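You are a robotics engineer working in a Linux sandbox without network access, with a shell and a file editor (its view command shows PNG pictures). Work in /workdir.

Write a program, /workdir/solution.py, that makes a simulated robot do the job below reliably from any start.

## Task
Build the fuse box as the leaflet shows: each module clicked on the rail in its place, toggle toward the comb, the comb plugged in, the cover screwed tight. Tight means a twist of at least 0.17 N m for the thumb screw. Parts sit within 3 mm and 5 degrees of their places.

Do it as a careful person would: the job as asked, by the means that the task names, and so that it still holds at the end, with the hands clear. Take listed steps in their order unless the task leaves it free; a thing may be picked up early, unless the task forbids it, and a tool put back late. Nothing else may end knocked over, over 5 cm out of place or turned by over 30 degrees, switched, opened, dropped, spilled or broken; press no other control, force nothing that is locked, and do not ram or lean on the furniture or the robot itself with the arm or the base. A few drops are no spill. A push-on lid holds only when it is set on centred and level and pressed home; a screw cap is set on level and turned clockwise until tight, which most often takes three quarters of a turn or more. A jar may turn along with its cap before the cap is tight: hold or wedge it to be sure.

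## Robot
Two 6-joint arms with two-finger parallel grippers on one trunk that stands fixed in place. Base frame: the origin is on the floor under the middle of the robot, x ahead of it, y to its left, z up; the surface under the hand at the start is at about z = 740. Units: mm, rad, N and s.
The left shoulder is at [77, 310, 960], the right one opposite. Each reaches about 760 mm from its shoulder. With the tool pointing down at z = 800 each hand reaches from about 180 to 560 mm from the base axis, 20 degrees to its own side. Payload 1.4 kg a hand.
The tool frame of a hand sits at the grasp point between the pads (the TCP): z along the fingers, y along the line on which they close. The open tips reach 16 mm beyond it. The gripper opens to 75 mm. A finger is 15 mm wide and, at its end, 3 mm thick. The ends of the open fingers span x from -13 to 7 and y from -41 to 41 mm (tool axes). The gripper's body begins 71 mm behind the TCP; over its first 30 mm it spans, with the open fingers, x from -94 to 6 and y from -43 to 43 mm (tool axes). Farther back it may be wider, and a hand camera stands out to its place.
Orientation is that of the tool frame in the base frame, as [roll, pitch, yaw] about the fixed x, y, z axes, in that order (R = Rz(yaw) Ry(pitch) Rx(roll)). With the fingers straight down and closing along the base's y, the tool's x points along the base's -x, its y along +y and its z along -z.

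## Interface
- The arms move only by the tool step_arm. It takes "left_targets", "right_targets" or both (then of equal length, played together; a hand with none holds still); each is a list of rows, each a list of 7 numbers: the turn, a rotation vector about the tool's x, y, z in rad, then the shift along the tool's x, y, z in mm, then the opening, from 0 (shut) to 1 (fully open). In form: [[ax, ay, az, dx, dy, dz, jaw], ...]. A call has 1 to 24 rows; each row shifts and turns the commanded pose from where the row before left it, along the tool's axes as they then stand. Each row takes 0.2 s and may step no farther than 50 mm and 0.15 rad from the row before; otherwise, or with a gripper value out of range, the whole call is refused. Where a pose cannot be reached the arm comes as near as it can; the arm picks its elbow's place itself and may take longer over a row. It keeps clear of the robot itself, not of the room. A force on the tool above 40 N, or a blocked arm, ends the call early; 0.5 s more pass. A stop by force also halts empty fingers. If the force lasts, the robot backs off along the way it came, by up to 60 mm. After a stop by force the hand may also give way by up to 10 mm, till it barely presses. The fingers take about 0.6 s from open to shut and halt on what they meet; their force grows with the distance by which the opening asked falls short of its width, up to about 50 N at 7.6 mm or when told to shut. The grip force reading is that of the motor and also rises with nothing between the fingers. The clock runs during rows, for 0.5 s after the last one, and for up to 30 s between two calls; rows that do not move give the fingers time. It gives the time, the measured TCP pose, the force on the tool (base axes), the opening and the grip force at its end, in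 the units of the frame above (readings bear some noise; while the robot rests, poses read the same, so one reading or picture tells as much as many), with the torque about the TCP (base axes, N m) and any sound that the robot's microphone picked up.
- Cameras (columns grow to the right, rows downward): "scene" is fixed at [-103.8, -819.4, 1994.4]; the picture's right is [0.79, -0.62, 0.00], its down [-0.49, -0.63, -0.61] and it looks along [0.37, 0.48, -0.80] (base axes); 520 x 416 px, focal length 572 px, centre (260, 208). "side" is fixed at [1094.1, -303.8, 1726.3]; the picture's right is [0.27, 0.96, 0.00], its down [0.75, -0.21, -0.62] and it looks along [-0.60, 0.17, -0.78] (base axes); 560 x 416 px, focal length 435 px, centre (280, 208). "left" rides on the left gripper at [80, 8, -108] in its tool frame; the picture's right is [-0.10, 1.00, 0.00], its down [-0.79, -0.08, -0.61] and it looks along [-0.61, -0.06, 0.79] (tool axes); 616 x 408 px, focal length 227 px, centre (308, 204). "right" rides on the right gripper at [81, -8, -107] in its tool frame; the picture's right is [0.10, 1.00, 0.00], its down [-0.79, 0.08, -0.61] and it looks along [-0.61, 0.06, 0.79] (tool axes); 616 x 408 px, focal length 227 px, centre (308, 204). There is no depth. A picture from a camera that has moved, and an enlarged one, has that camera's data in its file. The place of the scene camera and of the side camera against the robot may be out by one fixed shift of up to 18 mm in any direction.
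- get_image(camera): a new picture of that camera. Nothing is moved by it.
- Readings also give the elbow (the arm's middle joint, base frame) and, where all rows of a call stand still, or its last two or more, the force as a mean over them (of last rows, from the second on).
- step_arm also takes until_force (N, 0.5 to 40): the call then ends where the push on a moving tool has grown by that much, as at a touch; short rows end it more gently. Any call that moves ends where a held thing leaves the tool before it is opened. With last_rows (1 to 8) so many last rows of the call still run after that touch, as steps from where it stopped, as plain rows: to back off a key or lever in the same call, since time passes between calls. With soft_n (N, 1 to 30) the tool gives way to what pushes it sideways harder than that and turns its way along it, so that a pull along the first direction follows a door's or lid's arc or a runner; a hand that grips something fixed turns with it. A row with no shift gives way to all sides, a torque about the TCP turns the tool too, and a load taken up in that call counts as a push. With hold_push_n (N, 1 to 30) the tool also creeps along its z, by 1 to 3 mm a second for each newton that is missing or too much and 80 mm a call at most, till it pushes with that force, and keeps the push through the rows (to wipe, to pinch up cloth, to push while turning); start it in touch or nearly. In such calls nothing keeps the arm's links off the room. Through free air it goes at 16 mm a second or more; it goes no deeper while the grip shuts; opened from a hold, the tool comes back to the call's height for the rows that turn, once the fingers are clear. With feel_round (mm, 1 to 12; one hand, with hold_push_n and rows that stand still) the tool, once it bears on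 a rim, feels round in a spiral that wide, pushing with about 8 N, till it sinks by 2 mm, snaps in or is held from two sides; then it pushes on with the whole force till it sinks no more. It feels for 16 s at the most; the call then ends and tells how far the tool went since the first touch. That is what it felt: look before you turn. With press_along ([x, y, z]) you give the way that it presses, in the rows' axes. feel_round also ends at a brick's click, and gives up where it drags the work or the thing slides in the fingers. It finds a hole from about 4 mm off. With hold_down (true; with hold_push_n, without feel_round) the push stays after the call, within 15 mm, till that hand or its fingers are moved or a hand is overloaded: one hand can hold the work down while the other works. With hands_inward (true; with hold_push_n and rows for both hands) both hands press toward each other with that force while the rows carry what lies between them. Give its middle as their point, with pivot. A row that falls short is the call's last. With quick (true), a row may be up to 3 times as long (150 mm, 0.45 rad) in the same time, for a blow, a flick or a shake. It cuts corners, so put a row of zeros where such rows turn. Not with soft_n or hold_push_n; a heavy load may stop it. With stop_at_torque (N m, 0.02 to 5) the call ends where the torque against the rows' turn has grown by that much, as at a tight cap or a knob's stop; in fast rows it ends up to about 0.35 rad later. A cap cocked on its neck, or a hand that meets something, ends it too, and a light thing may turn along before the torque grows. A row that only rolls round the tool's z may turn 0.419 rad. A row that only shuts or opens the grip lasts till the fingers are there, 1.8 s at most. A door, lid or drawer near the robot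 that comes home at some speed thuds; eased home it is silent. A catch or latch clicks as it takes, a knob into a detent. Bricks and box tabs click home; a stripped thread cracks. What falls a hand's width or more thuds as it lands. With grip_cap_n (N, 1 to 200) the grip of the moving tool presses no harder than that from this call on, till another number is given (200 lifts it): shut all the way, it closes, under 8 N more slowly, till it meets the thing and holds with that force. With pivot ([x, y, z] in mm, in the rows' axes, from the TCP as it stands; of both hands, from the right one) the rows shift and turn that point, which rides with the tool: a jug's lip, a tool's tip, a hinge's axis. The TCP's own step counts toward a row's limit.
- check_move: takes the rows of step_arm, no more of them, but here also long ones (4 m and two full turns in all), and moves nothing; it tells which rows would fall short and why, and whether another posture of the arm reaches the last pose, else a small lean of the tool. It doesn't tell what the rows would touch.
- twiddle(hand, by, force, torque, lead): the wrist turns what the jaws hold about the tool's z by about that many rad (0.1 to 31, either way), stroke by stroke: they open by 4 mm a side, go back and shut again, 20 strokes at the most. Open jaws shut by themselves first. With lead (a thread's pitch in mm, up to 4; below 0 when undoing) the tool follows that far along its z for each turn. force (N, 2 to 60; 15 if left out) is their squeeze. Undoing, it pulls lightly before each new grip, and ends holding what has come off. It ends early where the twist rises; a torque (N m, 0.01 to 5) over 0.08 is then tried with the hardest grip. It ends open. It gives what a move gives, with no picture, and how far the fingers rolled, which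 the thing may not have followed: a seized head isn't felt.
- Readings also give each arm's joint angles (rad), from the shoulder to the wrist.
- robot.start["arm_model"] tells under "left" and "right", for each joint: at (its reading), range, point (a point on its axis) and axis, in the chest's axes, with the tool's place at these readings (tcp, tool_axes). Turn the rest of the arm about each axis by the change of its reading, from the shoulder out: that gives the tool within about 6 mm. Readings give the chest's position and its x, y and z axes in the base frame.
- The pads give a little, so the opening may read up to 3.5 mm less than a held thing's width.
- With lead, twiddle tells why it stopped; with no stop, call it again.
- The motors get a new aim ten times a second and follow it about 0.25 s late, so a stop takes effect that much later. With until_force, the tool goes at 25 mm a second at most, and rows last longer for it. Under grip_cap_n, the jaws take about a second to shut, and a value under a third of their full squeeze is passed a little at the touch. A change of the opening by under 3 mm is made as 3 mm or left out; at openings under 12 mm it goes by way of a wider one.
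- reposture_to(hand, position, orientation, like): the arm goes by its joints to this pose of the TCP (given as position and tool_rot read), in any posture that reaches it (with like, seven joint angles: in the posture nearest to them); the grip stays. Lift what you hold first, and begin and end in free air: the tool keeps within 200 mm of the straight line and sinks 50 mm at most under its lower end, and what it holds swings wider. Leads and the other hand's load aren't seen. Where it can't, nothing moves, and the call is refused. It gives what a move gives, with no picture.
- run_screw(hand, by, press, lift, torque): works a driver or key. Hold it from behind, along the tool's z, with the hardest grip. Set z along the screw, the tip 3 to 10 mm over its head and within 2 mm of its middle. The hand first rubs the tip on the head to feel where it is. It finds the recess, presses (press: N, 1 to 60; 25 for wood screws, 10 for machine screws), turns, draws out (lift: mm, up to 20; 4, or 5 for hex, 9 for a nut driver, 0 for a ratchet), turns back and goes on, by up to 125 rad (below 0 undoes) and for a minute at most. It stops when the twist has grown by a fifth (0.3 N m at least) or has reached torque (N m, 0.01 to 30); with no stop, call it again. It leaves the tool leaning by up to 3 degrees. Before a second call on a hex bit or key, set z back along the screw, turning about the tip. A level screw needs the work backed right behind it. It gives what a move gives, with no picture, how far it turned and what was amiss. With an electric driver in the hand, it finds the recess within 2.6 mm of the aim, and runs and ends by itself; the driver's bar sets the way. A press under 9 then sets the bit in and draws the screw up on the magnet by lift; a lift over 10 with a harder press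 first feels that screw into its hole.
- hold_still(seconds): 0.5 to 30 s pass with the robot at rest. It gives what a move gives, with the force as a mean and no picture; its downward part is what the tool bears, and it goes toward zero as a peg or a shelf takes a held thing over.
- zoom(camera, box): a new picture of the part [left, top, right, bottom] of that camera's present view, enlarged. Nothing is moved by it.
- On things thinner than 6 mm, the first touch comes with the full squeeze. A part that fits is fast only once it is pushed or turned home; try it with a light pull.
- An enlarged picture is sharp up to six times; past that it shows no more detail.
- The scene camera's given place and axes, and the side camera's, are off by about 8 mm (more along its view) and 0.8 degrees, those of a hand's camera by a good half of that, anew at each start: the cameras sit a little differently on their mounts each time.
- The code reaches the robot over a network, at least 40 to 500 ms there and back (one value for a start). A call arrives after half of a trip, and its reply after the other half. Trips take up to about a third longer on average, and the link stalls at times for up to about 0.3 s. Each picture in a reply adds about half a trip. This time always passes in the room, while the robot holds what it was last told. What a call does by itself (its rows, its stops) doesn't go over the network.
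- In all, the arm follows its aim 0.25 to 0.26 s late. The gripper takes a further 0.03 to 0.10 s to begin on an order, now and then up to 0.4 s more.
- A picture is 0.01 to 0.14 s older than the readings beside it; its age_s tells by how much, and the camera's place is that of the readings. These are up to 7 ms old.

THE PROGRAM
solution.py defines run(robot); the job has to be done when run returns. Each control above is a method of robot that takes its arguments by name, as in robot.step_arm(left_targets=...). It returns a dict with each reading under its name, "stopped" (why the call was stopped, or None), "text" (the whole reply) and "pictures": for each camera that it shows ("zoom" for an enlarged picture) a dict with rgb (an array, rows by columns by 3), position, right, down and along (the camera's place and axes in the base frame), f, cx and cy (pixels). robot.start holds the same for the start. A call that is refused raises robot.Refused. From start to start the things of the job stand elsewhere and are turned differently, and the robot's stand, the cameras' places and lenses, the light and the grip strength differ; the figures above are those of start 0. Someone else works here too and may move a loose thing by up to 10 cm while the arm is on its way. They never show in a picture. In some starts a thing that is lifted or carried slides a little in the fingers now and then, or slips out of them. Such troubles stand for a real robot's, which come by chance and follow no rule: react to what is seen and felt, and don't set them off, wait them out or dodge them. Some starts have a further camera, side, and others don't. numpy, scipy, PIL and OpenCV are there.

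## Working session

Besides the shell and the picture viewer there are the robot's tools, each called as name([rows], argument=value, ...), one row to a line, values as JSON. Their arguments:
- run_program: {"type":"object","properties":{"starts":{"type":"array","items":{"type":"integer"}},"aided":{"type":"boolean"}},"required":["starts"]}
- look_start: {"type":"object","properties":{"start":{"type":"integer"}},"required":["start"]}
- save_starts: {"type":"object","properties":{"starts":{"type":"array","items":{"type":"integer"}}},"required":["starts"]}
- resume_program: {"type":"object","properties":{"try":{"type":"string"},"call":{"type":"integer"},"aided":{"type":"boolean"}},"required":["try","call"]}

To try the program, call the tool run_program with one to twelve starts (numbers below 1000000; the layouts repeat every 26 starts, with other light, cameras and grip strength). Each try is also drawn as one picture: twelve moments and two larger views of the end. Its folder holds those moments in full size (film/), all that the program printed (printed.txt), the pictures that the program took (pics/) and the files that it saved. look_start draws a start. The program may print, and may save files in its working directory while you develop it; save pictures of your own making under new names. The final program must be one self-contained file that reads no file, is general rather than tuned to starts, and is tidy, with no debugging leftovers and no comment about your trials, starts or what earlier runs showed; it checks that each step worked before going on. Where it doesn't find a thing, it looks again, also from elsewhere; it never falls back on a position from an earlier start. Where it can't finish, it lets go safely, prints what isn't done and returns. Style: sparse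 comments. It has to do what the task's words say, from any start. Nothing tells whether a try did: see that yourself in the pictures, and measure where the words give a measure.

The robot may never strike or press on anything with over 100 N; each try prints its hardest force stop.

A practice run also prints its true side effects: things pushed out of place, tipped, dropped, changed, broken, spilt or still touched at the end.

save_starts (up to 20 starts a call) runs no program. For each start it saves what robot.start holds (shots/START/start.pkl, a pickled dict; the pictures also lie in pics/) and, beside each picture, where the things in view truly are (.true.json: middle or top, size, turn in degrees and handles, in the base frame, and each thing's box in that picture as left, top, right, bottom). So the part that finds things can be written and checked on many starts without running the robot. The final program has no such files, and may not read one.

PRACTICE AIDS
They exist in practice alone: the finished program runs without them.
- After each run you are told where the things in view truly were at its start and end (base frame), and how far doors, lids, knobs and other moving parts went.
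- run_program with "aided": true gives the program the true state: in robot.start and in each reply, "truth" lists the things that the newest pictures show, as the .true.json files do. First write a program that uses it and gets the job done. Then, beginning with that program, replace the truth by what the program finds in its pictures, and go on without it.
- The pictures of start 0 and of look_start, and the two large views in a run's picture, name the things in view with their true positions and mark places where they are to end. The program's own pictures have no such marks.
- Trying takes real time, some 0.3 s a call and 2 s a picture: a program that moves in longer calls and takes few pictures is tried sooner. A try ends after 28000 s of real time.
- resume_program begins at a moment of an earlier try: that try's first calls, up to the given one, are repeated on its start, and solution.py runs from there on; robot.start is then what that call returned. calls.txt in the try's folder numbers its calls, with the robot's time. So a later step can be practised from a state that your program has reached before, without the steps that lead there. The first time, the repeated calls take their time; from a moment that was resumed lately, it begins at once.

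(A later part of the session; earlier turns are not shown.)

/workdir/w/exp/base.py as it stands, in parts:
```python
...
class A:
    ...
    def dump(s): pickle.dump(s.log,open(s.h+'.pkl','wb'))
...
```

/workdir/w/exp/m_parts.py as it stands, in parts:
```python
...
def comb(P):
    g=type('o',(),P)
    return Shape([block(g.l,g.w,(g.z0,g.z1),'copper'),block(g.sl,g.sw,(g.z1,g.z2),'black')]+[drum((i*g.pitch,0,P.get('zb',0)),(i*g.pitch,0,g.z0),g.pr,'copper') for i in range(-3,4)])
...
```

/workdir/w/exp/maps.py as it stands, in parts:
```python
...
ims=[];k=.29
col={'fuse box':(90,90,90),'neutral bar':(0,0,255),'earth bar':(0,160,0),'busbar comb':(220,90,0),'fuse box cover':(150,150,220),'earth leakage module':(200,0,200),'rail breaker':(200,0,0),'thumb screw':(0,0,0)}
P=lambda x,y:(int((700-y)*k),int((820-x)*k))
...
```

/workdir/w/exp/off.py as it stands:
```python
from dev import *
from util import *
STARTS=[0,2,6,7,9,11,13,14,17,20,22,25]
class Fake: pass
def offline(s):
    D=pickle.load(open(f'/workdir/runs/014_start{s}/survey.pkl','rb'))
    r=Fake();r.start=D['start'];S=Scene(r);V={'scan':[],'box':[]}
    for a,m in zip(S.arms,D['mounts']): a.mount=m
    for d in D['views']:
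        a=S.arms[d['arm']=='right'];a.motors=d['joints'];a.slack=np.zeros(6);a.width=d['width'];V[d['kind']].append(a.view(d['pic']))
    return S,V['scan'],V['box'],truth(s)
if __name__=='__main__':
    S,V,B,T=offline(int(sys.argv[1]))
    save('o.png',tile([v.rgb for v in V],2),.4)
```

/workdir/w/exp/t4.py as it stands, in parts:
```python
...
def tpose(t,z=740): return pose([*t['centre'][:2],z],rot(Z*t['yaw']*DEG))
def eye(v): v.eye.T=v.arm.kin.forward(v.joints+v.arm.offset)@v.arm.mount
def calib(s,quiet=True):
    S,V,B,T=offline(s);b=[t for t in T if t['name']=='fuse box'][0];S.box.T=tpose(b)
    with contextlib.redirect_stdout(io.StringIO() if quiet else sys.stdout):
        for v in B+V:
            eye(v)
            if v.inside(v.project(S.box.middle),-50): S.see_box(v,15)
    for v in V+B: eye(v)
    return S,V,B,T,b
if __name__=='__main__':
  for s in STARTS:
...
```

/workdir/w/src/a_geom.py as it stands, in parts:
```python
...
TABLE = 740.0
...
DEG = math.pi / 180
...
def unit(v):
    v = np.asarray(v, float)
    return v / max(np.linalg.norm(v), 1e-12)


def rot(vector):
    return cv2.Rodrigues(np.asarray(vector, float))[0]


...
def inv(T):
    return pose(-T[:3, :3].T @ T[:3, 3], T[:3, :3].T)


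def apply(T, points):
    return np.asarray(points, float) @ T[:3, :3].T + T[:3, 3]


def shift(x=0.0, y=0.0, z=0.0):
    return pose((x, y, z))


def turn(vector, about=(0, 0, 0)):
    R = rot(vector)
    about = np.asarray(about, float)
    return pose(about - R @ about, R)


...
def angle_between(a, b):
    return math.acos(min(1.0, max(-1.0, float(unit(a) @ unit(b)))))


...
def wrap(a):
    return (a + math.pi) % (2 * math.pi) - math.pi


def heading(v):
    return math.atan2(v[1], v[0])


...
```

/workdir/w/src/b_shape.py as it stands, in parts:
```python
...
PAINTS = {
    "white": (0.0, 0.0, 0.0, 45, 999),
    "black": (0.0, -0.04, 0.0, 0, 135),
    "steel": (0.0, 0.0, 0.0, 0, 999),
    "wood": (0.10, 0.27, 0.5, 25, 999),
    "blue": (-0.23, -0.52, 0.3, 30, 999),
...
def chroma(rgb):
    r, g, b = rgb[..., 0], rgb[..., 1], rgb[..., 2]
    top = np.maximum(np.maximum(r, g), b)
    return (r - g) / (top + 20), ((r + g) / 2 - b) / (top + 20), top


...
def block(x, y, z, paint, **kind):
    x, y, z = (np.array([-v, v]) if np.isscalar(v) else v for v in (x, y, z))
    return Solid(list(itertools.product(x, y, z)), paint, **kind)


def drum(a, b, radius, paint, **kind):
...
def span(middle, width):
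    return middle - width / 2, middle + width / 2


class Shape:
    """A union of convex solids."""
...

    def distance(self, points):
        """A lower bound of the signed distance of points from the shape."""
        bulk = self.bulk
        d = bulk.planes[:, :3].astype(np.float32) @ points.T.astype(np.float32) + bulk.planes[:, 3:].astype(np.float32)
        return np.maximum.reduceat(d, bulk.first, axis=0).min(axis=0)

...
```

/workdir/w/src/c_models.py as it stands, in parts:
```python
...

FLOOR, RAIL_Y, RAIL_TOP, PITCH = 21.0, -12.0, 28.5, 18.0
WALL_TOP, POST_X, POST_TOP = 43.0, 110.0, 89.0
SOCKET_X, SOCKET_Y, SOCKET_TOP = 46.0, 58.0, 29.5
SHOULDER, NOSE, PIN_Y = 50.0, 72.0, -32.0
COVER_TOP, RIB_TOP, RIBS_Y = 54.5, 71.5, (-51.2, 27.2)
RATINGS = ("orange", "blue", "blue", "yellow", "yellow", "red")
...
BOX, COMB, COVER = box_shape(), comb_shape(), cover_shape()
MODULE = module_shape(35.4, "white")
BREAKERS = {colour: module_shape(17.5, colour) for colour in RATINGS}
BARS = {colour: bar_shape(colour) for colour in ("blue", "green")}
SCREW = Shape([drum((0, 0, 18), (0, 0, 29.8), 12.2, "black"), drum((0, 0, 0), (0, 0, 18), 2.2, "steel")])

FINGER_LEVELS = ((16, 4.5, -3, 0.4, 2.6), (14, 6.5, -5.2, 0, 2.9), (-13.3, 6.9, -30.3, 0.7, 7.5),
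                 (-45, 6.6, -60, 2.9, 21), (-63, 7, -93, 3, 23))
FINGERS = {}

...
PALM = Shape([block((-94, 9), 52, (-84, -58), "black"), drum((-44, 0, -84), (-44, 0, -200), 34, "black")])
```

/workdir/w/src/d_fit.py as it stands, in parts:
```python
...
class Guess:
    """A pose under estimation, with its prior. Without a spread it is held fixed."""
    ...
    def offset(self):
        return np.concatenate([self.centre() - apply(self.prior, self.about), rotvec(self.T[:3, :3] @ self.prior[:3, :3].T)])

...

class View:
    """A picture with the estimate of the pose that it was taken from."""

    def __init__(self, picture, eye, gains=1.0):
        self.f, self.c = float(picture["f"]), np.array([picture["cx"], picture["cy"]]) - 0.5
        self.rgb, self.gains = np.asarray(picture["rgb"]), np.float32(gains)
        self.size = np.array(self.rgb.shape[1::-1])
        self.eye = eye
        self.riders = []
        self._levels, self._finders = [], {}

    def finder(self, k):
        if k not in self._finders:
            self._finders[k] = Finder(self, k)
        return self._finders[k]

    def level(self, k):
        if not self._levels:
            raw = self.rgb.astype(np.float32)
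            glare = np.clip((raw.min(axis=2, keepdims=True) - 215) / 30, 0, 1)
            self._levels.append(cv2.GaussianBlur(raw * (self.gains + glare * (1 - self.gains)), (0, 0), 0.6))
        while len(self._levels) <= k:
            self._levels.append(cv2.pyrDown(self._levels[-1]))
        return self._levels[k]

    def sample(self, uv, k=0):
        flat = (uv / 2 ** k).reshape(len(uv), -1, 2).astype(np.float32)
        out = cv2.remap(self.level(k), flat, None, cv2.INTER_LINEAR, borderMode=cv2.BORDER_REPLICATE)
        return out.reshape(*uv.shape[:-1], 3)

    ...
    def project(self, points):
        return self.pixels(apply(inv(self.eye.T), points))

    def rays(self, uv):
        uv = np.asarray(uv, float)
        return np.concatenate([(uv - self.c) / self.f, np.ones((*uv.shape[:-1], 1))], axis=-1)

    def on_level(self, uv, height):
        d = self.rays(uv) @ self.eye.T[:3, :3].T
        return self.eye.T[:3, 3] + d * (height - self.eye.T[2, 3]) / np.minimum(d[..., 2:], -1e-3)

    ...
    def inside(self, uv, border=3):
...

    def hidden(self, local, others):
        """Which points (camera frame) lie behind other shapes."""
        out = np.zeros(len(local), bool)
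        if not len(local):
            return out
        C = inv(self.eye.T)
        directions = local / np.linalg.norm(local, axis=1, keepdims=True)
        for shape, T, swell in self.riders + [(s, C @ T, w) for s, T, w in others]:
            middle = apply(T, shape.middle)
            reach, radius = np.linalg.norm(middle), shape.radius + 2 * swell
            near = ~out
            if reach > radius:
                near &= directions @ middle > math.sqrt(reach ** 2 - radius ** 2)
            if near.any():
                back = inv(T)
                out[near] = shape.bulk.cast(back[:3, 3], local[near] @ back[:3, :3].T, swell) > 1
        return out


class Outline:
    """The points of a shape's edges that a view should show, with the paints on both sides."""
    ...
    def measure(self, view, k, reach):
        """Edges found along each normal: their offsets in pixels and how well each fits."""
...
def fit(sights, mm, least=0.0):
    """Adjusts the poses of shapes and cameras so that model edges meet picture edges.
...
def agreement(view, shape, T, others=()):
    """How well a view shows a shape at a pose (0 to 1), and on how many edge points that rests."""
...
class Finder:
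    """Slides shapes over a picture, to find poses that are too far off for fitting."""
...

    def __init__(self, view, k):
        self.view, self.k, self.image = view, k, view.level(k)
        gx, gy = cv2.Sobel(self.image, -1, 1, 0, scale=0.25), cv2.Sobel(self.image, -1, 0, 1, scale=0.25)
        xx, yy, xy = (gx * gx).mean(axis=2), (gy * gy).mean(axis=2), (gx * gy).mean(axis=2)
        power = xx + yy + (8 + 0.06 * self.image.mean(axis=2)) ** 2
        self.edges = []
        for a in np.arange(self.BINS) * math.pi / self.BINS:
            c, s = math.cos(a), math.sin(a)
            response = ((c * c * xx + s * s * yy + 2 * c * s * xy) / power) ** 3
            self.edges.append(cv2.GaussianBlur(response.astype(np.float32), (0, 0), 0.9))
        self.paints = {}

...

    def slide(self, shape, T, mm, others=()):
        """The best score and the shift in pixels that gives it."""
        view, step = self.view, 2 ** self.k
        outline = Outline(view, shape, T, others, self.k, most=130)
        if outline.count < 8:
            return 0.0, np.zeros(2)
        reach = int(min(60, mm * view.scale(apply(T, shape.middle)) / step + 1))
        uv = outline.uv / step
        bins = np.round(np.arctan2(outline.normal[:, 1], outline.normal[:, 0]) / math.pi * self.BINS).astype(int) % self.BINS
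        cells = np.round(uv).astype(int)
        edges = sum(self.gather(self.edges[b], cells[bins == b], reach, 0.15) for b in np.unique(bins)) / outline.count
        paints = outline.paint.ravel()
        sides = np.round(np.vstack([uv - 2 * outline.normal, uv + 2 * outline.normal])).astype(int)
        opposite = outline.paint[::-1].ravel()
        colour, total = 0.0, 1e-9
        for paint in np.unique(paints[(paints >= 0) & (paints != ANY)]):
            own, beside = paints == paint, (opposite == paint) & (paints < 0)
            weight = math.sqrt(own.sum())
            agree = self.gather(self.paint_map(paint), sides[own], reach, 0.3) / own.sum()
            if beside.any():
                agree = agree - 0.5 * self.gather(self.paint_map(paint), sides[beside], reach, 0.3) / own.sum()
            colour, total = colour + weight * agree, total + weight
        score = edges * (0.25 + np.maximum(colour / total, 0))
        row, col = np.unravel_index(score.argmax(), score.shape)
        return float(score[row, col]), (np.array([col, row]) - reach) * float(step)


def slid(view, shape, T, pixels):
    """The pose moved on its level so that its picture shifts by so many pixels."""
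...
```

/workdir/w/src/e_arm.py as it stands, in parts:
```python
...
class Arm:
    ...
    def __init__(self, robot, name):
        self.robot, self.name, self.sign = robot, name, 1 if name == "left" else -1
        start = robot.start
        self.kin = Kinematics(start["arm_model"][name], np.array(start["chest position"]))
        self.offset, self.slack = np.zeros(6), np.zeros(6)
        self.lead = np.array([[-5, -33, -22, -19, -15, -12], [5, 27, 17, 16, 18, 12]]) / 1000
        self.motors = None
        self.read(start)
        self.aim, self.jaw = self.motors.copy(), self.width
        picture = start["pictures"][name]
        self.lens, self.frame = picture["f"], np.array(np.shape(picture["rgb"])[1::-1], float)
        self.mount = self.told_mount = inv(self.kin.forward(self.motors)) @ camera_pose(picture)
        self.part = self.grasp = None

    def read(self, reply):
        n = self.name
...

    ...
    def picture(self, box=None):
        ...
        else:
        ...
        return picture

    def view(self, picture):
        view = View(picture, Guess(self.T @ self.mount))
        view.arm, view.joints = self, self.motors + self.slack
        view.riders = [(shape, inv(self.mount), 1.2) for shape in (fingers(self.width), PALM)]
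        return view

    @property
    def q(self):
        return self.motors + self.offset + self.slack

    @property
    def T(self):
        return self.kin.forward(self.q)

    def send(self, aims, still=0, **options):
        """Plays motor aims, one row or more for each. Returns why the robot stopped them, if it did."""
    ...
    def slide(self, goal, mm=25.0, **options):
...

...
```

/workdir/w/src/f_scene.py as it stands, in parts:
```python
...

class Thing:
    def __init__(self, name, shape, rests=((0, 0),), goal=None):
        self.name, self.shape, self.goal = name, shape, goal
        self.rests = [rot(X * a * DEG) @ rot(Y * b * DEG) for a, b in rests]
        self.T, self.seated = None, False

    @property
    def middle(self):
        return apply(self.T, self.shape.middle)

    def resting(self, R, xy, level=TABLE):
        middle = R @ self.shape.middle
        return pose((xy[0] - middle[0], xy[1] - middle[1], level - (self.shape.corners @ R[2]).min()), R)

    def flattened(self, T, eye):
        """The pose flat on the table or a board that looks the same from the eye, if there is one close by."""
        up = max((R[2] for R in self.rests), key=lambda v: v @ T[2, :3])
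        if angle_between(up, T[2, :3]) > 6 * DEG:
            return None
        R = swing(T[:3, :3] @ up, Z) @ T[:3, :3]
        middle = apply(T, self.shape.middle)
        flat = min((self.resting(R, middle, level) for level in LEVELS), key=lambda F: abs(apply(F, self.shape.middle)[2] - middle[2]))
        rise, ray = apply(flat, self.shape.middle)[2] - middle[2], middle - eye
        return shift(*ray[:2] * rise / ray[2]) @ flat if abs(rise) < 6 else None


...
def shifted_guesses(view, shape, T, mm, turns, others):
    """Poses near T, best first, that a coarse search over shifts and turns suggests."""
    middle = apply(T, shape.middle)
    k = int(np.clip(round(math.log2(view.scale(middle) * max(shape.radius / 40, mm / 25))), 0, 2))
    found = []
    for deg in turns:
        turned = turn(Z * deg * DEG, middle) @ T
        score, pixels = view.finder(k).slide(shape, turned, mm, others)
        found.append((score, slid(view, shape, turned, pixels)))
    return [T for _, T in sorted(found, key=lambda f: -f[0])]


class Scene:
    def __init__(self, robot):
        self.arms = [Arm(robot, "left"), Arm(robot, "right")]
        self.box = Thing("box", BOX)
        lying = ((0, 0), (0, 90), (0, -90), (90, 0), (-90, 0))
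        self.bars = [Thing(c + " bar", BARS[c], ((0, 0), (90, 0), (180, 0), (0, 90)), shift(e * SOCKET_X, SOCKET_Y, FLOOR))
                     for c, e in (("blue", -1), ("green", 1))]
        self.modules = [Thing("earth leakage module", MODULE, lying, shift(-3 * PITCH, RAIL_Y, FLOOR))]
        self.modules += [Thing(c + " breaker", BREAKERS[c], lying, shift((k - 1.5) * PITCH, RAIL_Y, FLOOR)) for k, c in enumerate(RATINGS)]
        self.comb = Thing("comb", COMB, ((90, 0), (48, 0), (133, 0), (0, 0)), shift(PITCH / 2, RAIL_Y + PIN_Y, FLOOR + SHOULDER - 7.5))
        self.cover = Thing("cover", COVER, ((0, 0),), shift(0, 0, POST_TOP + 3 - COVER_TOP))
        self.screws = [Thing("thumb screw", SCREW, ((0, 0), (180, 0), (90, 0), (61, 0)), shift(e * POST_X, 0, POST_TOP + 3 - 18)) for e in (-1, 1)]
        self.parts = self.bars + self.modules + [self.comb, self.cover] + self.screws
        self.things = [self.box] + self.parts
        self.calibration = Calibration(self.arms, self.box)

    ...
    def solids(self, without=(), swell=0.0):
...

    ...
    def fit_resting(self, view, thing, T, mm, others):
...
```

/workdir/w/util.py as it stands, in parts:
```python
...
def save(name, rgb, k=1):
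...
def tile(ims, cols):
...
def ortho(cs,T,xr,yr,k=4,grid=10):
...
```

```bash
cd /workdir/w/exp; cat > t5.py <<'E'
from t4 import *
def pic(v): E=v.eye.T;return dict(rgb=v.rgb,position=E[:3,3],right=E[:3,0],down=E[:3,1],along=E[:3,2],f=v.f,cx=v.c[0]+.5,cy=v.c[1]+.5)
ims=[]
for s,name,k,z in((17,'breaker board',3,18),(9,'cover board',7,28),(13,'cover board',5,28)):
    S,V,B,T,b=calib(s);t=[t for t in T if t['name']==name][0];print(t['size'])
    sh=Shape([block(t['size'][0]/2,t['size'][1]/2,(0,12),'wood')]);P=S.box.T@inv(tpose(b))@tpose(t)
    g=Guess(P,(15,15,1),(.3,.3,3));v=V[k]
    for mm in(14,5): fit([(v,sh,g,[])],mm)
    print(agreement(v,sh,g.T),g.offset()[:3]);ims.append(ortho([pic(v)],g.T@shift(0,0,z),(-150,150),(-150,150),k=1.8,grid=20))
save('o.png',tile(ims,3))
E
python t5.py
```

```text
[210.0, 290.0, 18.0]
(0.33082123103848443, 498) [-1.35  0.24 -0.82]Traceback (most recent call last):
  File "/workdir/w/exp/t5.py", line 5, in <module>
    S,V,B,T,b=calib(s);t=[t for t in T if t['name']==name][0];print(t['size'])
                         ~~~~~~~~~~~~~~~~~~~~~~~~~~~~~~~~~^^^
IndexError: list index out of range
```

View /workdir/w/o.png

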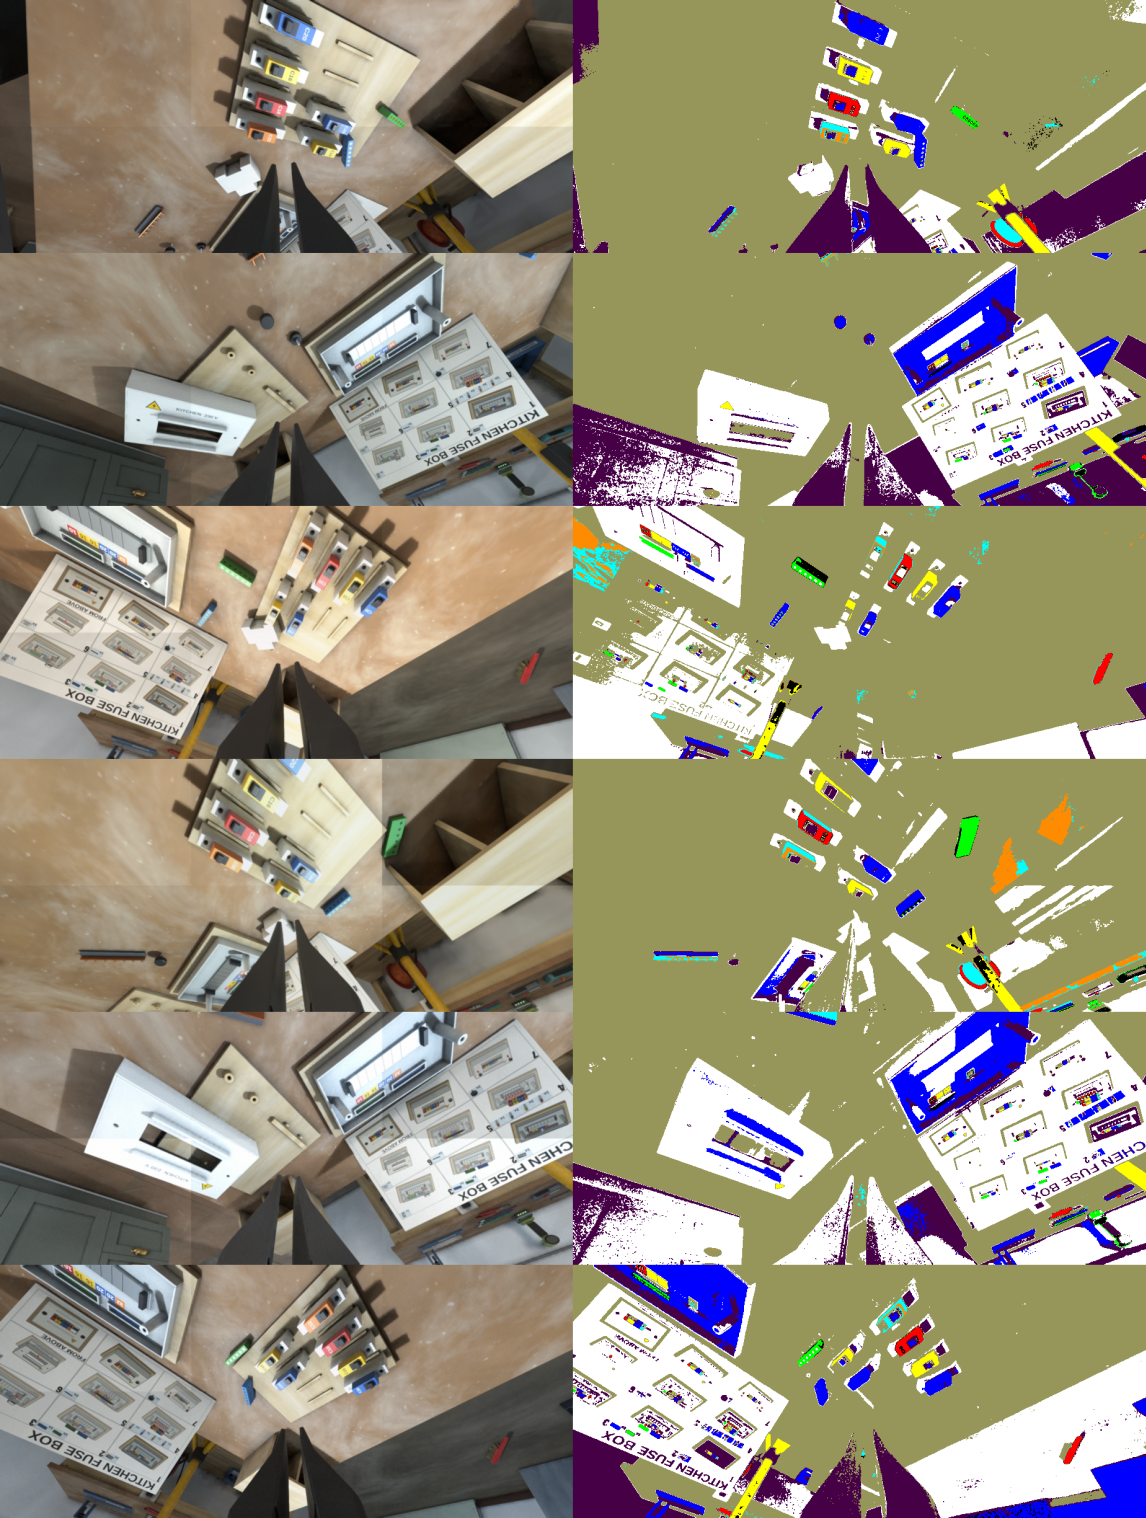

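```bash
cd /workdir/w/exp; sed -i "s/(9,'cover board',7,28),(13,'cover board',5,28)/(0,'cover board',7,28),(13,'cover board',5,28)/" t5.py; python t5.py && cp ../o.png ../o2.png
```

```text
[210.0, 290.0, 18.0]
(0.33082123103848443, 498) [-1.35  0.24 -0.82]
[280.0, 290.0, 28.0]
(0.34491359929676785, 122) [ 1.49 -2.75  0.  ]
[280.0, 290.0, 28.0]
(0.44063838078770257, 548) [-0.62 -2.17 -0.47]
```

View /workdir/w/o2.png

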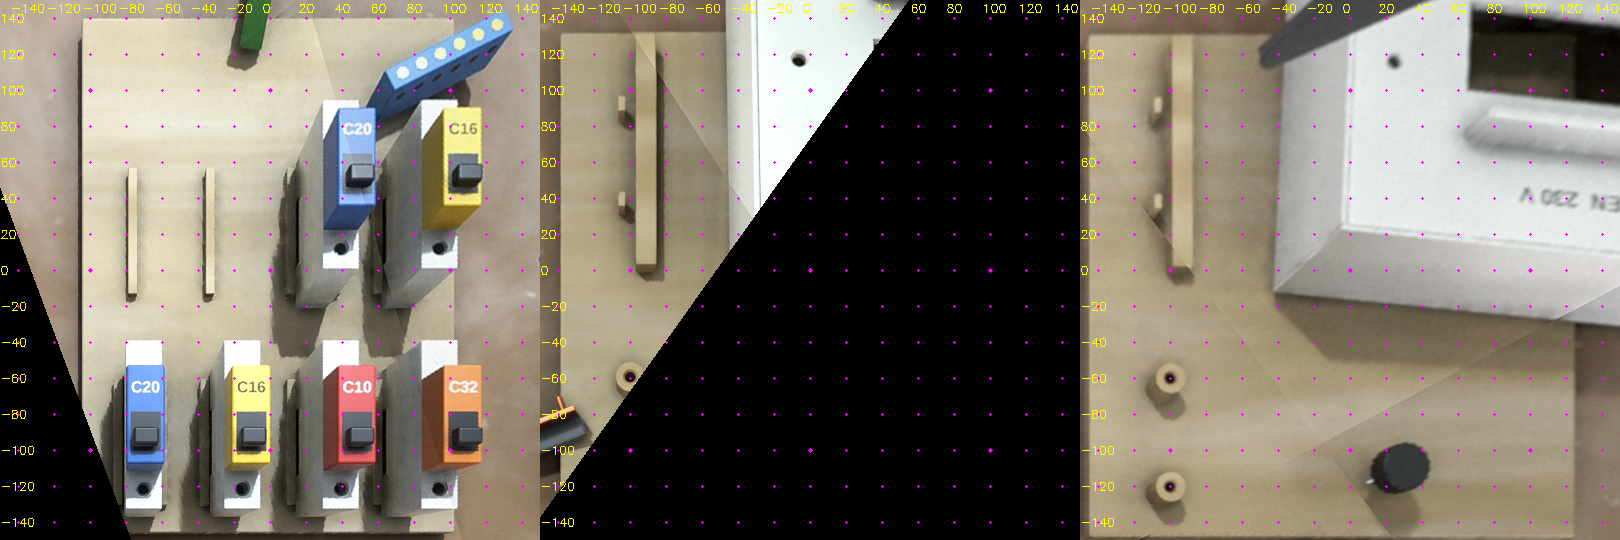

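```bash
cd /workdir/w; python - <<'E'
s=open('src/c_models.py').read()
s=s.replace('''

FINGER_LEVELS''','''
BREAKER_BOARD = Shape([block(105, 145, (0, 12), "wood")] + [block(span(x, 4), span(22, 70), (12, 18), "wood") for x in (-76.5, -34)])
COVER_BOARD = Shape([block(140, 145, (0, 12), "wood"), block((-97, -85), (3, 133), (12, 28), "wood")]
                    + [drum((-100, y, 12), (-100, y, 28), 8, "wood") for y in (-60, -120)]
                    + [block((-107, -103), span(y, 12), (12, 24), "wood") for y in (37, 91)])

FINGER_LEVELS''')
s+='''HAND = Shape(PALM.solids + [block((0, 104), 30, (-140, -100), "black")])
TRUNK = Shape([block((-100, 182), 432, (780, 880), "black"), block((-100, 110), 350, (880, 1300), "black")])
'''
open('src/c_models.py','w').write(s)

s=open('src/b_shape.py').read()
i=s.index('    def distance(self, points):');j=s.index('    @property\n    def skin')
s=s[:i]+'''    def distance(self, points, enough):
        """A lower bound of the signed distance of points from the shape, up to what is enough."""
        out, bulk = np.full(len(points), float(enough)), self.bulk
        near = np.all((points > self.low - enough) & (points < self.high + enough), axis=1)
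        if near.any():
            d = bulk.planes[:, :3].astype(np.float32) @ points[near].T.astype(np.float32) + bulk.planes[:, 3:].astype(np.float32)
            out[near] = np.minimum(np.maximum.reduceat(d, bulk.first, axis=0).min(axis=0), enough)
        return out

'''+s[j:]+'''

def clearance(bodies, others, enough=25.0):
    """The least distance between two sets of placed shapes."""
    least = enough
    for (shape, T, *_), (other, U, *_) in itertools.product(bodies, others):
        M = inv(U) @ T
        middle = apply(M, shape.middle)
        if np.linalg.norm(middle - np.clip(middle, other.low, other.high)) < shape.radius + least:
            least = min(other.distance(apply(M, shape.skin), least).min(), shape.distance(apply(inv(M), other.skin), least).min())
    return least
'''
open('src/b_shape.py','w').write(s)

s=open('src/d_fit.py').read()
s=s.replace('''    def __init__(self, picture, eye, gains=1.0):''','''    def __init__(self, picture, eye, gains=1.0):''')
s=s.replace('''        self.rgb, self.gains = np.asarray(picture["rgb"]), np.float32(gains)
        self.size = np.array(self.rgb.shape[1::-1])
        self.eye = eye
        self.riders = []
        self._levels, self._finders = [], {}
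''','''        self.rgb = np.asarray(picture["rgb"])
        self.size = np.array(self.rgb.shape[1::-1])
        self.eye, self.riders = eye, []
        self.balance(gains)

    def balance(self, gains):
        self.gains, self._levels, self._finders, self._blobs = np.float32(gains), [], {}, {}

    def blobs(self, paint):
        """Patches of a paint: the middle and the area of each, in pixels."""
        if paint not in self._blobs:
            self._blobs[paint] = find_blobs(self.level(1), paint)
        return self._blobs[paint]
''')
s=s.replace('''class View:''','''def find_blobs(image, paint):
    u, v, top = chroma(image)
    if paint in ("black", "white", "wood"):
        small = cv2.resize(image, None, fx=0.25, fy=0.25, interpolation=cv2.INTER_AREA).clip(0, 255).astype(np.uint8)
        around = cv2.resize(cv2.medianBlur(small, 41), image.shape[1::-1]).astype(np.float32) + 10
        if paint == "black":
            masks = [(top < share * around.max(axis=2)) & (v < tint) for share, tint in ((0.6, 0.12), (0.8, 0.02))]
        elif paint == "white":
            masks = [(image[..., 2] > share * around[..., 2]) & (np.hypot(u, v) < 0.13) for share in (1.0, 1.3)]
        else:
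            masks = [cv2.GaussianBlur(v - 2.2 * u, (0, 0), 2) * (v > 0.13) * (v < 0.42) * (top > 60) > least for least in (0.02, 0.07)]
    else:
        pu, pv = PAINTS[paint][:2]
        size = math.hypot(pu, pv)
        share, off = (u * pu + v * pv) / size ** 2, np.abs(u * pv - v * pu) / size
        masks = [(share > least) & (off < 0.04 + 0.14 * share) & (top > 45) for least in (0.55, 0.75)]
    found = []
    for mask in masks:
        mask = cv2.morphologyEx(mask.astype(np.uint8), cv2.MORPH_CLOSE, np.ones((3, 3)))
        _, _, stats, middles = cv2.connectedComponentsWithStats(cv2.morphologyEx(mask, cv2.MORPH_OPEN, np.ones((2, 2))))
        found += [(2 * middle, 4.0 * area) for middle, area in zip(middles[1:], stats[1:, 4]) if area > 10]
    return found


class View:''')
open('src/d_fit.py','w').write(s)

s=open('src/e_arm.py').read()
s=s.replace('''        view = View(picture, Guess(self.T @ self.mount))''','''        view = View(picture, Guess(self.T @ self.mount), self.gains)''')
s=s.replace('''        self.part = self.grasp = None
''','''        self.part = self.grasp = None
        self.gains = np.ones(3)
''')
open('src/e_arm.py','w').write(s)

s=open('src/f_scene.py').read()
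i=s.index('class Thing:');j=s.index('    @property\n    def middle')
s=s[:i]+'''class Thing:
    """rests: the ways it can lie, as turns about x and y, likeliest first; spins: its symmetry about z;
    mark: a paint that gives it away, where that lies, and its least and greatest area."""

    def __init__(self, name, shape, mark, rests=((0, 0),), spins=1, goal=None):
        self.name, self.shape, self.mark, self.goal = name, shape, mark, goal
        self.rests = [rot(X * a * DEG) @ rot(Y * b * DEG) for a, b in rests]
        self.spins = [turn(Z * 2 * math.pi * k / spins) for k in range(spins)]
        self.T, self.seated = None, False

    def turns(self, rest):
        """Distinct orientations in one way of lying, a few millimetres apart."""
        full = 2 * math.pi / (len(self.spins) if abs(rest[2, 2]) > 0.99 else 1)
        steps = math.ceil(full / max(7 * DEG, min(30 * DEG, 9 / self.shape.radius)))
        return [rot(Z * full * k / steps) @ rest for k in range(steps)]

'''+s[j:]
s=s.replace('''        up = max((R[2] for R in self.rests), key=lambda v: v @ T[2, :3])
''','''        up = max((R[2] @ S[:3, :3] for R in self.rests for S in self.spins), key=lambda v: v @ T[2, :3])
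''')
i=s.index('        self.box = Thing("box", BOX)');j=s.index('        self.calibration = Calibration')
s=s[:i]+'''        self.box = Thing("box", BOX, ("yellow", (36, 38, FLOOR), 100, 900))
        self.boards = [Thing(name, shape, ("wood", (0, 0, 12), 4000, 99000))
                       for name, shape in (("breaker board", BREAKER_BOARD), ("cover board", COVER_BOARD))]
        self.bars = [Thing(c + " bar", BARS[c], (c, (0, 0, 18), 250, 3200), ((0, 0), (90, 0), (180, 0), (0, 90)), 2,
                           shift(e * SOCKET_X, SOCKET_Y, FLOOR)) for c, e in (("blue", -1), ("green", 1))]
        sides, ends = ((0, 90), (0, -90)), ((90, 0), (-90, 0))
        self.module = Thing("earth leakage module", MODULE, ("white", (0, 0, 32), 1200, 11000), sides + ((0, 0),) + ends,
                            goal=shift(-3 * PITCH, RAIL_Y, SEAT))
        self.breakers = [Thing(c + " breaker", BREAKERS[c], (c, (0, 0, 66), 100, 2200), ((0, 0),) + sides + ends,
                               goal=shift((k - 1.5) * PITCH, RAIL_Y, SEAT)) for k, c in enumerate(RATINGS)]
        self.comb = Thing("comb", COMB, ("black", (0, 0, 15), 500, 3800), ((90, 0), (0, 0), (113, 0), (48, 0), (180, 0)), 2,
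                          shift(PITCH / 2, RAIL_Y + PIN_Y, SEAT + SHOULDER - 7.5))
        self.cover = Thing("cover", COVER, ("yellow", (-85, 56, COVER_TOP), 70, 600), goal=shift(0, 0, POST_TOP + 3 - COVER_TOP))
        self.screws = [Thing("thumb screw", SCREW, ("black", (0, 0, 24), 170, 1000), ((0, 0), (180, 0), (61, 0), (90, 0)), 12,
                             shift(e * POST_X, 0, POST_TOP + 3 - 18)) for e in (-1, 1)]
        self.parts = self.bars + [self.module] + self.breakers + [self.comb, self.cover] + self.screws
        self.things = [self.box] + self.boards + self.parts
'''+s[j:]
s+='''
    def search(self, view, thing, uv, others, rests):
        """The best pose of a thing whose mark shows at a pixel, with its score."""
        shape, point, tries = thing.shape, thing.mark[1], []
        large = thing in self.boards
        for R in (R for rest in rests for R in thing.turns(rest)):
            T = thing.resting(R, (0, 0), TABLE if large or thing is self.box else TABLE + 6)
            mark = apply(T, point)
            T = shift(*view.on_level(uv, mark[2]) - mark) @ T
            k = int(np.clip(round(math.log2(view.scale(T[:3, 3]) * min(max(shape.radius / 18, 1.0), 4.5))), 0, 3))
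            score, pixels = view.finder(k).slide(shape, T, 110 if large else 16, others)
            tries.append((score, slid(view, shape, T, pixels)))
        tries.sort(key=lambda t: -t[0])
        reach = min(max(shape.radius / 8, 3), 14)
        found = [self.fit_resting(view, thing, T, reach, others) for score, T in tries[:5] if score > 0.7 * tries[0][0] > 0.05]
        found = sorted(found, key=lambda f: -f[0])[:2]
        return max(found + [self.fit_resting(view, thing, T, 3, others) for _, T in found], key=lambda f: f[0], default=(0.0, None))

    def sightings(self, views, thing, others):
        """Patches that may be a thing's mark and that no known thing accounts for, the best seen first."""
        paint, point, least, most = thing.mark
        out = []
        for view in views:
            for uv, area in view.blobs(paint):
                p = view.on_level(uv, TABLE + 6 + point[2])
                scale, ray = view.scale(p), unit(p - view.eye.T[:3, 3])
                if not (150 < p[0] < 800 and abs(p[1]) < 740 and least < area / scale ** 2 < most):
                    continue
                local = apply(inv(view.eye.T), [p])
                if not view.hidden(local * 1.5, [(s, T, 3.0) for s, T, _ in others if s not in (BREAKER_BOARD, COVER_BOARD)])[0]:
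                    rim = view.project(p + min(thing.shape.radius, 110) * np.array([X, -X, Y, -Y, 0.5 * Z, X * 0]))
                    shown = view.inside(rim) & ~view.hidden(view.rays(rim) * 400, [])
                    out.append((min(scale, 2.4) * ray[2] ** 2 * shown.mean() ** 2, view, uv, p))
        return sorted(out, key=lambda s: -s[0])

    def detect(self, views, thing, rests=None):
        """Finds a thing in any of the views. Returns how well the best of them shows it."""
        others, best, tried = self.solids([thing], 1.0), (0.0, None), []
        for _, view, uv, p in self.sightings(views, thing, others)[:14]:
            near = [v for v, q in tried if np.linalg.norm(p - q) < 30]
            if view in near or len(near) > 1:
                continue
            tried.append((view, p))
            score, T = self.search(view, thing, uv, others, rests or thing.rests)
            if T is not None:
                outline = Outline(view, thing.shape, T, others)
                score *= min(1.0, outline.count / 60, 0.5 + outline.shown) if outline.count else 0
            if score > best[0] and clearance([(thing.shape, T)], others) > -8:
                best = score, T
            if best[0] > 0.55:
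                break
        if best[0] > 0.3:
            thing.T = best[1]
        print("detect", thing.name, round(best[0], 2), len(tried))
        return best[0]
'''
open('src/f_scene.py','w').write(s)
s=open('src/c_models.py').read()
s=s.replace('FLOOR, RAIL_Y, RAIL_TOP, PITCH = 21.0, -12.0, 28.5, 18.0','FLOOR, SEAT, RAIL_Y, RAIL_TOP, PITCH = 21.0, 23.0, -12.0, 28.5, 18.0')
open('src/c_models.py','w').write(s)
E
cat > exp/t6.py <<'E'
from t4 import *
np.set_printoptions(precision=0)
NAME={'box':'fuse box','blue bar':'neutral bar','green bar':'earth bar','comb':'busbar comb','cover':'fuse box cover'}
def white(S,B):
    for a in S.arms:
        W=[]
        for v in B:
            if v.arm is a:
                P=apply(S.box.T,[(x,y,FLOOR) for x in range(-95,96,5) for y in(-60,-50,-40,15,22)]);uv=v.project(P);ok=v.inside(uv)&~v.hidden(apply(inv(v.eye.T),P),[])
                c=v.sample(uv[ok][:,None])[:,0];W.append(c[c.max(1)<240])
        W=np.median(np.vstack(W),0);a.gains=np.array([.95,1.01,1.04])*W.mean()/W
def report(S,th,T,b,extra=''):
    name=NAME.get(th.name,'rail breaker' if th.name.endswith('breaker') else th.name);L=[t for t in T if t['name']==name]
    if th.T is None: return f'{th.name} MISSING'
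    if not L: return ''
    P=tpose(b)@inv(S.box.T)@th.T;m=apply(P,th.shape.middle);t=min(L,key=lambda t:np.linalg.norm(m-t['centre']));e=m-t['centre'];tilt=angle_between(P[:3,2],Z)/DEG
    dy=wrap(heading(P[:3,0])-t['yaw']*DEG)/DEG
    if len(th.spins)==2: dy=(dy+90)%180-90
    if len(th.spins)>2 or th is S.module: dy=0
    bad=np.linalg.norm(e[:2])>16 or abs(e[2])>5 or abs(tilt-t['tilt'])>6 or abs(dy)>6
    return f'{th.name} {e} tilt {tilt:.0f}/{t["tilt"]} dyaw {dy:.0f} {extra}' if bad else ''
if __name__=='__main__':
  for s in [int(x) for x in sys.argv[1:]] or STARTS:
    S,V,B,T,b=calib(s);white(S,B);t0=time.time();sc=[];out=[]
    for v in V: v.balance(v.arm.gains)
    for th in [S.cover]+S.breakers+S.bars+[S.module,S.comb]+S.screws+S.boards:
        t1=time.time()
        with contextlib.redirect_stdout(io.StringIO()):
            k=S.detect(V,th,th.rests[:1] if th in S.breakers else None)
        sc.append(f'{k*100:.0f}/{time.time()-t1:.0f}');out.append(report(S,th,T,b,f'score {k:.2f}'))
    print(s,*sc,'t',round(time.time()-t0),'|',' | '.join(o for o in out if o),flush=True)
    pickle.dump([t.T for t in S.things],open(f'det{s}.pkl','wb'))
E
cd exp; export OMP_NUM_THREADS=1; (python t6.py 0 2 6 7 9 11 > a.log 2>&1 & python t6.py 13 14 17 20 22 25 > b.log 2>&1; wait); cat a.log b.log
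```

```text
0 55/3 60/1 51/2 50/2 53/1 51/0 49/1 67/0 53/1 57/1 37/3 60/1 43/2 58/2 47/2 t 22 | blue bar [-3.  5. -6.] tilt 1/0 dyaw 0 score 0.67 | comb [ -2.  -4. -10.] tilt 38/88 dyaw 2 score 0.37 | thumb screw [-5. -2.  7.] tilt 5/0 dyaw 0 score 0.60 | thumb screw [-2. -0.  6.] tilt 6/0 dyaw 0 score 0.43 | breaker board [-53.   5.   0.] tilt 0/0 dyaw 0 score 0.58
2 66/2 50/1 52/2 51/2 50/1 46/1 54/1 66/0 58/0 64/2 38/4 57/0 48/2 45/2 28/2 t 24 | blue bar [-2.  2. -0.] tilt 180/0 dyaw 0 score 0.66 | comb [ -1. -11.   8.] tilt 88/90 dyaw 8 score 0.38 | breaker board [  -2. -736.   -1.] tilt 3/0 dyaw 88 score 0.45 | cover board MISSING
6 66/3 39/2 50/2 48/1 41/1 39/0 38/1 52/1 57/1 55/4 39/3 55/0 61/0 47/2 19/2 t 24 | blue bar [  9.   4. -12.] tilt 0/0 dyaw -1 score 0.52 | thumb screw [-5.  1.  8.] tilt 5/0 dyaw 0 score 0.55 | thumb screw [-5. -1.  8.] tilt 6/0 dyaw 0 score 0.61 | breaker board [ -40. -758.   -3.] tilt 4/0 dyaw 80 score 0.47 | cover board MISSING
7 67/3 54/2 59/1 52/2 59/0 56/0 56/0 68/0 68/0 75/1 44/5 56/0 56/0 57/1 38/2 t 18 | blue bar [ 4.  2. -5.] tilt 17/17 dyaw -0 score 0.68 | green bar [-3.  4. -5.] tilt 1/0 dyaw -0 score 0.68 | earth leakage module [-9.  1. -6.] tilt 101/102 dyaw 0 score 0.75 | comb [-465.  -44.  -11.] tilt 102/0 dyaw -80 score 0.44 | thumb screw [-10.   7.   4.] tilt 6/0 dyaw 0 score 0.56 | breaker board [-39. -10.   8.] tilt 7/0 dyaw 5 score 0.57 | cover board [18.  8. -1.] tilt 1/0 dyaw -176 score 0.38
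9 55/2 38/2 55/1 63/0 42/1 37/1 40/1 57/1 48/1 56/3 51/5 53/3 37/1 60/1 27/2 t 26 | comb [333.  77.   3.] tilt 0/90 dyaw 67 score 0.51 | thumb screw [-3. -9. 11.] tilt 4/0 dyaw 0 score 0.53 | breaker board [ -14. -743.   -9.] tilt 1/0 dyaw -104 score 0.60 | cover board MISSING
11 62/2 56/0 53/2 52/1 55/1 49/0 53/1 62/0 79/0 68/1 39/4 60/0 59/0 61/2 45/3 t 18 | comb [-9. 27. 31.] tilt 89/90 dyaw 3 score 0.39 | thumb screw [-6. -2.  7.] tilt 6/0 dyaw 0 score 0.59
13 59/2 52/1 55/2 55/1 56/1 57/1 54/1 71/0 63/1 62/2 39/5 50/2 40/2 47/1 35/2 t 23 | blue bar [2. 1. 0.] tilt 180/0 dyaw -1 score 0.71 | comb [-1. -1.  8.] tilt 97/90 dyaw -1 score 0.39 | thumb screw [-14.  -1.  12.] tilt 180/180 dyaw 0 score 0.40 | breaker board [ -28. -775.    2.] tilt 9/0 dyaw -85 score 0.47
14 45/3 53/2 57/0 48/1 61/1 50/1 66/1 57/0 64/0 66/1 44/4 59/1 54/3 53/2 55/2 t 23 | yellow breaker [ 5.  5. -6.] tilt 7/0 dyaw -1 score 0.61 | comb [ -1.   1. -10.] tilt 53/90 dyaw -1 score 0.44 | thumb screw [-6.  2.  6.] tilt 4/0 dyaw 0 score 0.59 | thumb screw [-6.  3.  7.] tilt 5/0 dyaw 0 score 0.54 | breaker board [  43. -716.   -1.] tilt 1/0 dyaw -179 score 0.53
17 66/1 50/1 62/1 50/1 61/1 60/0 49/1 68/0 60/0 63/2 44/4 60/0 47/2 52/2 46/2 t 19 | green bar [-12.   1.   3.] tilt 179/16 dyaw 1 score 0.60 | comb [-9.  2.  9.] tilt 86/90 dyaw -4 score 0.44 | thumb screw [-2. -4.  7.] tilt 5/0 dyaw 0 score 0.60 | breaker board [  34. -725.   -1.] tilt 0/0 dyaw 169 score 0.52
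20 62/2 47/2 43/2 42/1 49/1 46/0 56/1 29/1 54/1 70/3 51/4 58/1 55/1 46/1 48/1 t 21 | blue breaker [-18.  -4. -14.] tilt 3/0 dyaw -1 score 0.43 | blue breaker [-16.  -1.  -8.] tilt 3/0 dyaw -1 score 0.42 | yellow breaker [-12.   2.  -8.] tilt 3/0 dyaw -1 score 0.49 | yellow breaker [-17.  -2.  -8.] tilt 3/0 dyaw -1 score 0.46 | red breaker [-11.   3.  -5.] tilt 3/0 dyaw 0 score 0.56 | blue bar MISSING | green bar [-13. -18. -16.] tilt 12/11 dyaw 0 score 0.54 | earth leakage module [-12.   1. -12.] tilt 103/102 dyaw 0 score 0.70 | comb [-2. -1.  8.] tilt 175/133 dyaw 0 score 0.51 | thumb screw [-4.  0.  5.] tilt 6/0 dyaw 0 score 0.58 | thumb screw [-0. -5.  6.] tilt 4/0 dyaw 0 score 0.55 | breaker board [  27. -679.   -2.] tilt 5/0 dyaw -164 score 0.46 | cover board [194.  35.  -1.] tilt 15/0 dyaw 147 score 0.48bash:  3321 Killed                     python t6.py 13 14 17 20 22 25 > b.log 2>&1
```

```bash
cd /workdir/w; python - <<'E'
s=open('src/d_fit.py').read()
s=s.replace('''        self.gains, self._levels, self._finders, self._blobs = np.float32(gains), [], {}, {}''','''        self.gains, self._levels, self._blobs = np.float32(gains), [], {}''')
s=s.replace('find_blobs(self.level(1), paint)','find_blobs(self.level(1).astype(np.float32), paint)')
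i=s.index('    def finder(self, k):');j=s.index('    def level(self, k):')
s=s[:i]+s[j:]
s=s.replace('''            self._levels.append(cv2.GaussianBlur(raw * (self.gains + glare * (1 - self.gains)), (0, 0), 0.6))''','''            raw *= self.gains + glare * (1 - self.gains)
            self._levels.append(cv2.convertScaleAbs(cv2.GaussianBlur(raw, (0, 0), 0.6)))''')
s=s.replace('return out.reshape(*uv.shape[:-1], 3)','return out.reshape(*uv.shape[:-1], 3).astype(np.float32)')
s=s.replace('''    def __init__(self, view, k):
        self.view, self.k, self.image = view, k, view.level(k)
''','''    def __init__(self, view, shape, middle, mm):
        scale = view.scale(middle)
        self.view, self.shape, self.mm = view, shape, mm
        self.k = k = int(np.clip(round(math.log2(scale * np.clip(max(shape.radius / 24, mm / 25), 0.9, 4.5))), 0, 3))
        image, pad = view.level(k), (1.5 * shape.radius + mm) * scale / 2 ** k + 8
        centre, size = view.project(middle) / 2 ** k, np.array(image.shape[1::-1])
        self.corner = np.clip(centre - pad, 0, size - 8).astype(int)
        (left, top), (right, bottom) = self.corner, np.clip(centre + pad, self.corner + 8, size).astype(int)
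        self.image = image[top:bottom, left:right].astype(np.float32)
''')
s=s.replace('''    def slide(self, shape, T, mm, others=()):
        """The best score and the shift in pixels that gives it."""
        view, step = self.view, 2 ** self.k
''','''    def slide(self, T, others=()):
        """The best score for shifts of a pose on its level, and the pose that gives it."""
        view, shape, step = self.view, self.shape, 2 ** self.k
''')
s=s.replace('''            return 0.0, np.zeros(2)
        reach = int(min(60, mm * view.scale(apply(T, shape.middle)) / step + 1))
        uv = outline.uv / step
''','''            return 0.0, T
        middle = apply(T, shape.middle)
        reach = int(min(60, self.mm * view.scale(middle) / step + 1))
        uv = outline.uv / step - self.corner
''')
i=s.index('        return float(score[row, col])')
s=s[:i]+'''        moved = view.on_level(view.project(middle) + (np.array([col, row]) - reach) * step, middle[2])
        return float(score[row, col]), shift(*moved - middle) @ T
'''
open('src/d_fit.py','w').write(s)
s=open('src/f_scene.py').read()
i=s.index('    middle = apply(T, shape.middle)\n    k = int(');j=s.index('    return [T for _, T in sorted(found')
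s=s[:i]+'''    middle = apply(T, shape.middle)
    finder = Finder(view, shape, middle, mm)
    found = [finder.slide(turn(Z * deg * DEG, middle) @ T, others) for deg in turns]
'''+s[j:]
open('src/f_scene.py','w').write(s)
E
cd exp; cat >> off.py <<'E'
def overlay(v,shape,T,others=(),size=300,pad=1.15):
    m=apply(T,shape.middle);c=v.project(m);r=shape.radius*v.scale(m)*pad;k=size/(2*r)
    im=cv2.warpAffine(v.rgb,np.float32([[k,0,(r-c[0])*k],[0,k,(r-c[1])*k]]),(size,size),flags=cv2.INTER_CUBIC);raw=im.copy()
    o=Outline(v,shape,T,others,most=200)
    if o.count:
        o.measure(v,0,3);s=np.max(o.fits*np.exp(-.5*(o.offsets/1.2)**2),1)
        for p,q in zip((o.uv-c+r)*k,s): cv2.circle(im,(int(p[0]*16),int(p[1]*16)),14,(0,255,0) if q>.3 else (255,0,255),-1,cv2.LINE_AA,4)
        cv2.putText(im,f'{s.mean():.2f}',(3,16),0,.55,(255,255,0),2)
    return raw,im
E
python - <<'E'
import re
s=open('off.py').read();i=s.index("if __name__");j=s.index('def overlay');open('off.py','w').write(s[:i]+s[j:])
E
cat > t7.py <<'E'
from t6 import *
R=[];O=[]
for s,k in((2,7),(11,7),(13,4),(17,7),(20,4)):
    S,V,B,T,b=calib(s);white(S,B);t=[t for t in T if t['name']=='busbar comb'][0];v=V[k];v.balance(v.arm.gains);best=(0,)
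    for a in(90,-90,113,-113,48,-48,133,-133):
        P=S.comb.resting(rot(Z*t['yaw']*DEG)@rot(X*a*DEG),t['centre'][:2]);P=S.box.T@inv(tpose(b))@P
        P=shifted_guesses(v,COMB,P,15,(0,),[])[0];g=Guess(P,(10,10,1),(1,1,3),COMB.middle);fit([(v,COMB,g,[])],3);sc=agreement(v,COMB,g.T)[0];print(a,round(sc,2),end='; ')
        if sc>best[0]:best=(sc,g.T)
    print(t['tilt']);r,o=overlay(v,COMB,best[1],size=330);R.append(r);O.append(o)
save('o.png',tile(R+O,5))
calib(20,False)
E
python t7.py
```

```text
90 0.33; -90 0.06; 113 0.25; -113 0.18; 48 0.34; -48 0.07; 133 0.2; -133 0.28; 90
90 0.24; -90 0.21; 113 0.25; -113 0.06; 48 0.14; -48 0.13; 133 0.25; -133 0.07; 90
90 0.24; -90 0.11; 113 0.19; -113 0.06; 48 0.24; -48 0.09; 133 0.18; -133 0.06; 90
90 0.39; -90 0.09; 113 0.15; -113 0.06; 48 0.2; -48 0.09; 133 0.26; -133 0.07; 90
90 0.17; -90 0.12; 113 0.11; -113 0.33; 48 0.25; -48 0.13; 133 0.16; -133 0.48; 133
box not seen 0.1759892591759833 249
box not seen 0.15409675694541156 421
box not seen 0.24919391281516726 355
box right 0.36 off [ 6. -1.  5.] [-19. -18.  26.] surprise 0.3
box right 0.43 off [-3.  1. -3.] [-4.  3.  3.] surprise 0.6
box right 0.36 off [-1.  2. -1.] [-3. -1.  0.] surprise 0.7
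box not seen 0.07389228681853718 412
box not seen 0.1088524640959923 212
box not seen 0.09303210479361798 187
box right 0.41 off [-5.  4. -2.] [-2. 12.  2.] surprise 0.9
box right 0.37 off [-1. -3. -2.] [-7.  4.  1.] surprise 0.9
box right 0.5 off [ 2. -2.  0.] [-0.  1. -2.] surprise 0.7
```

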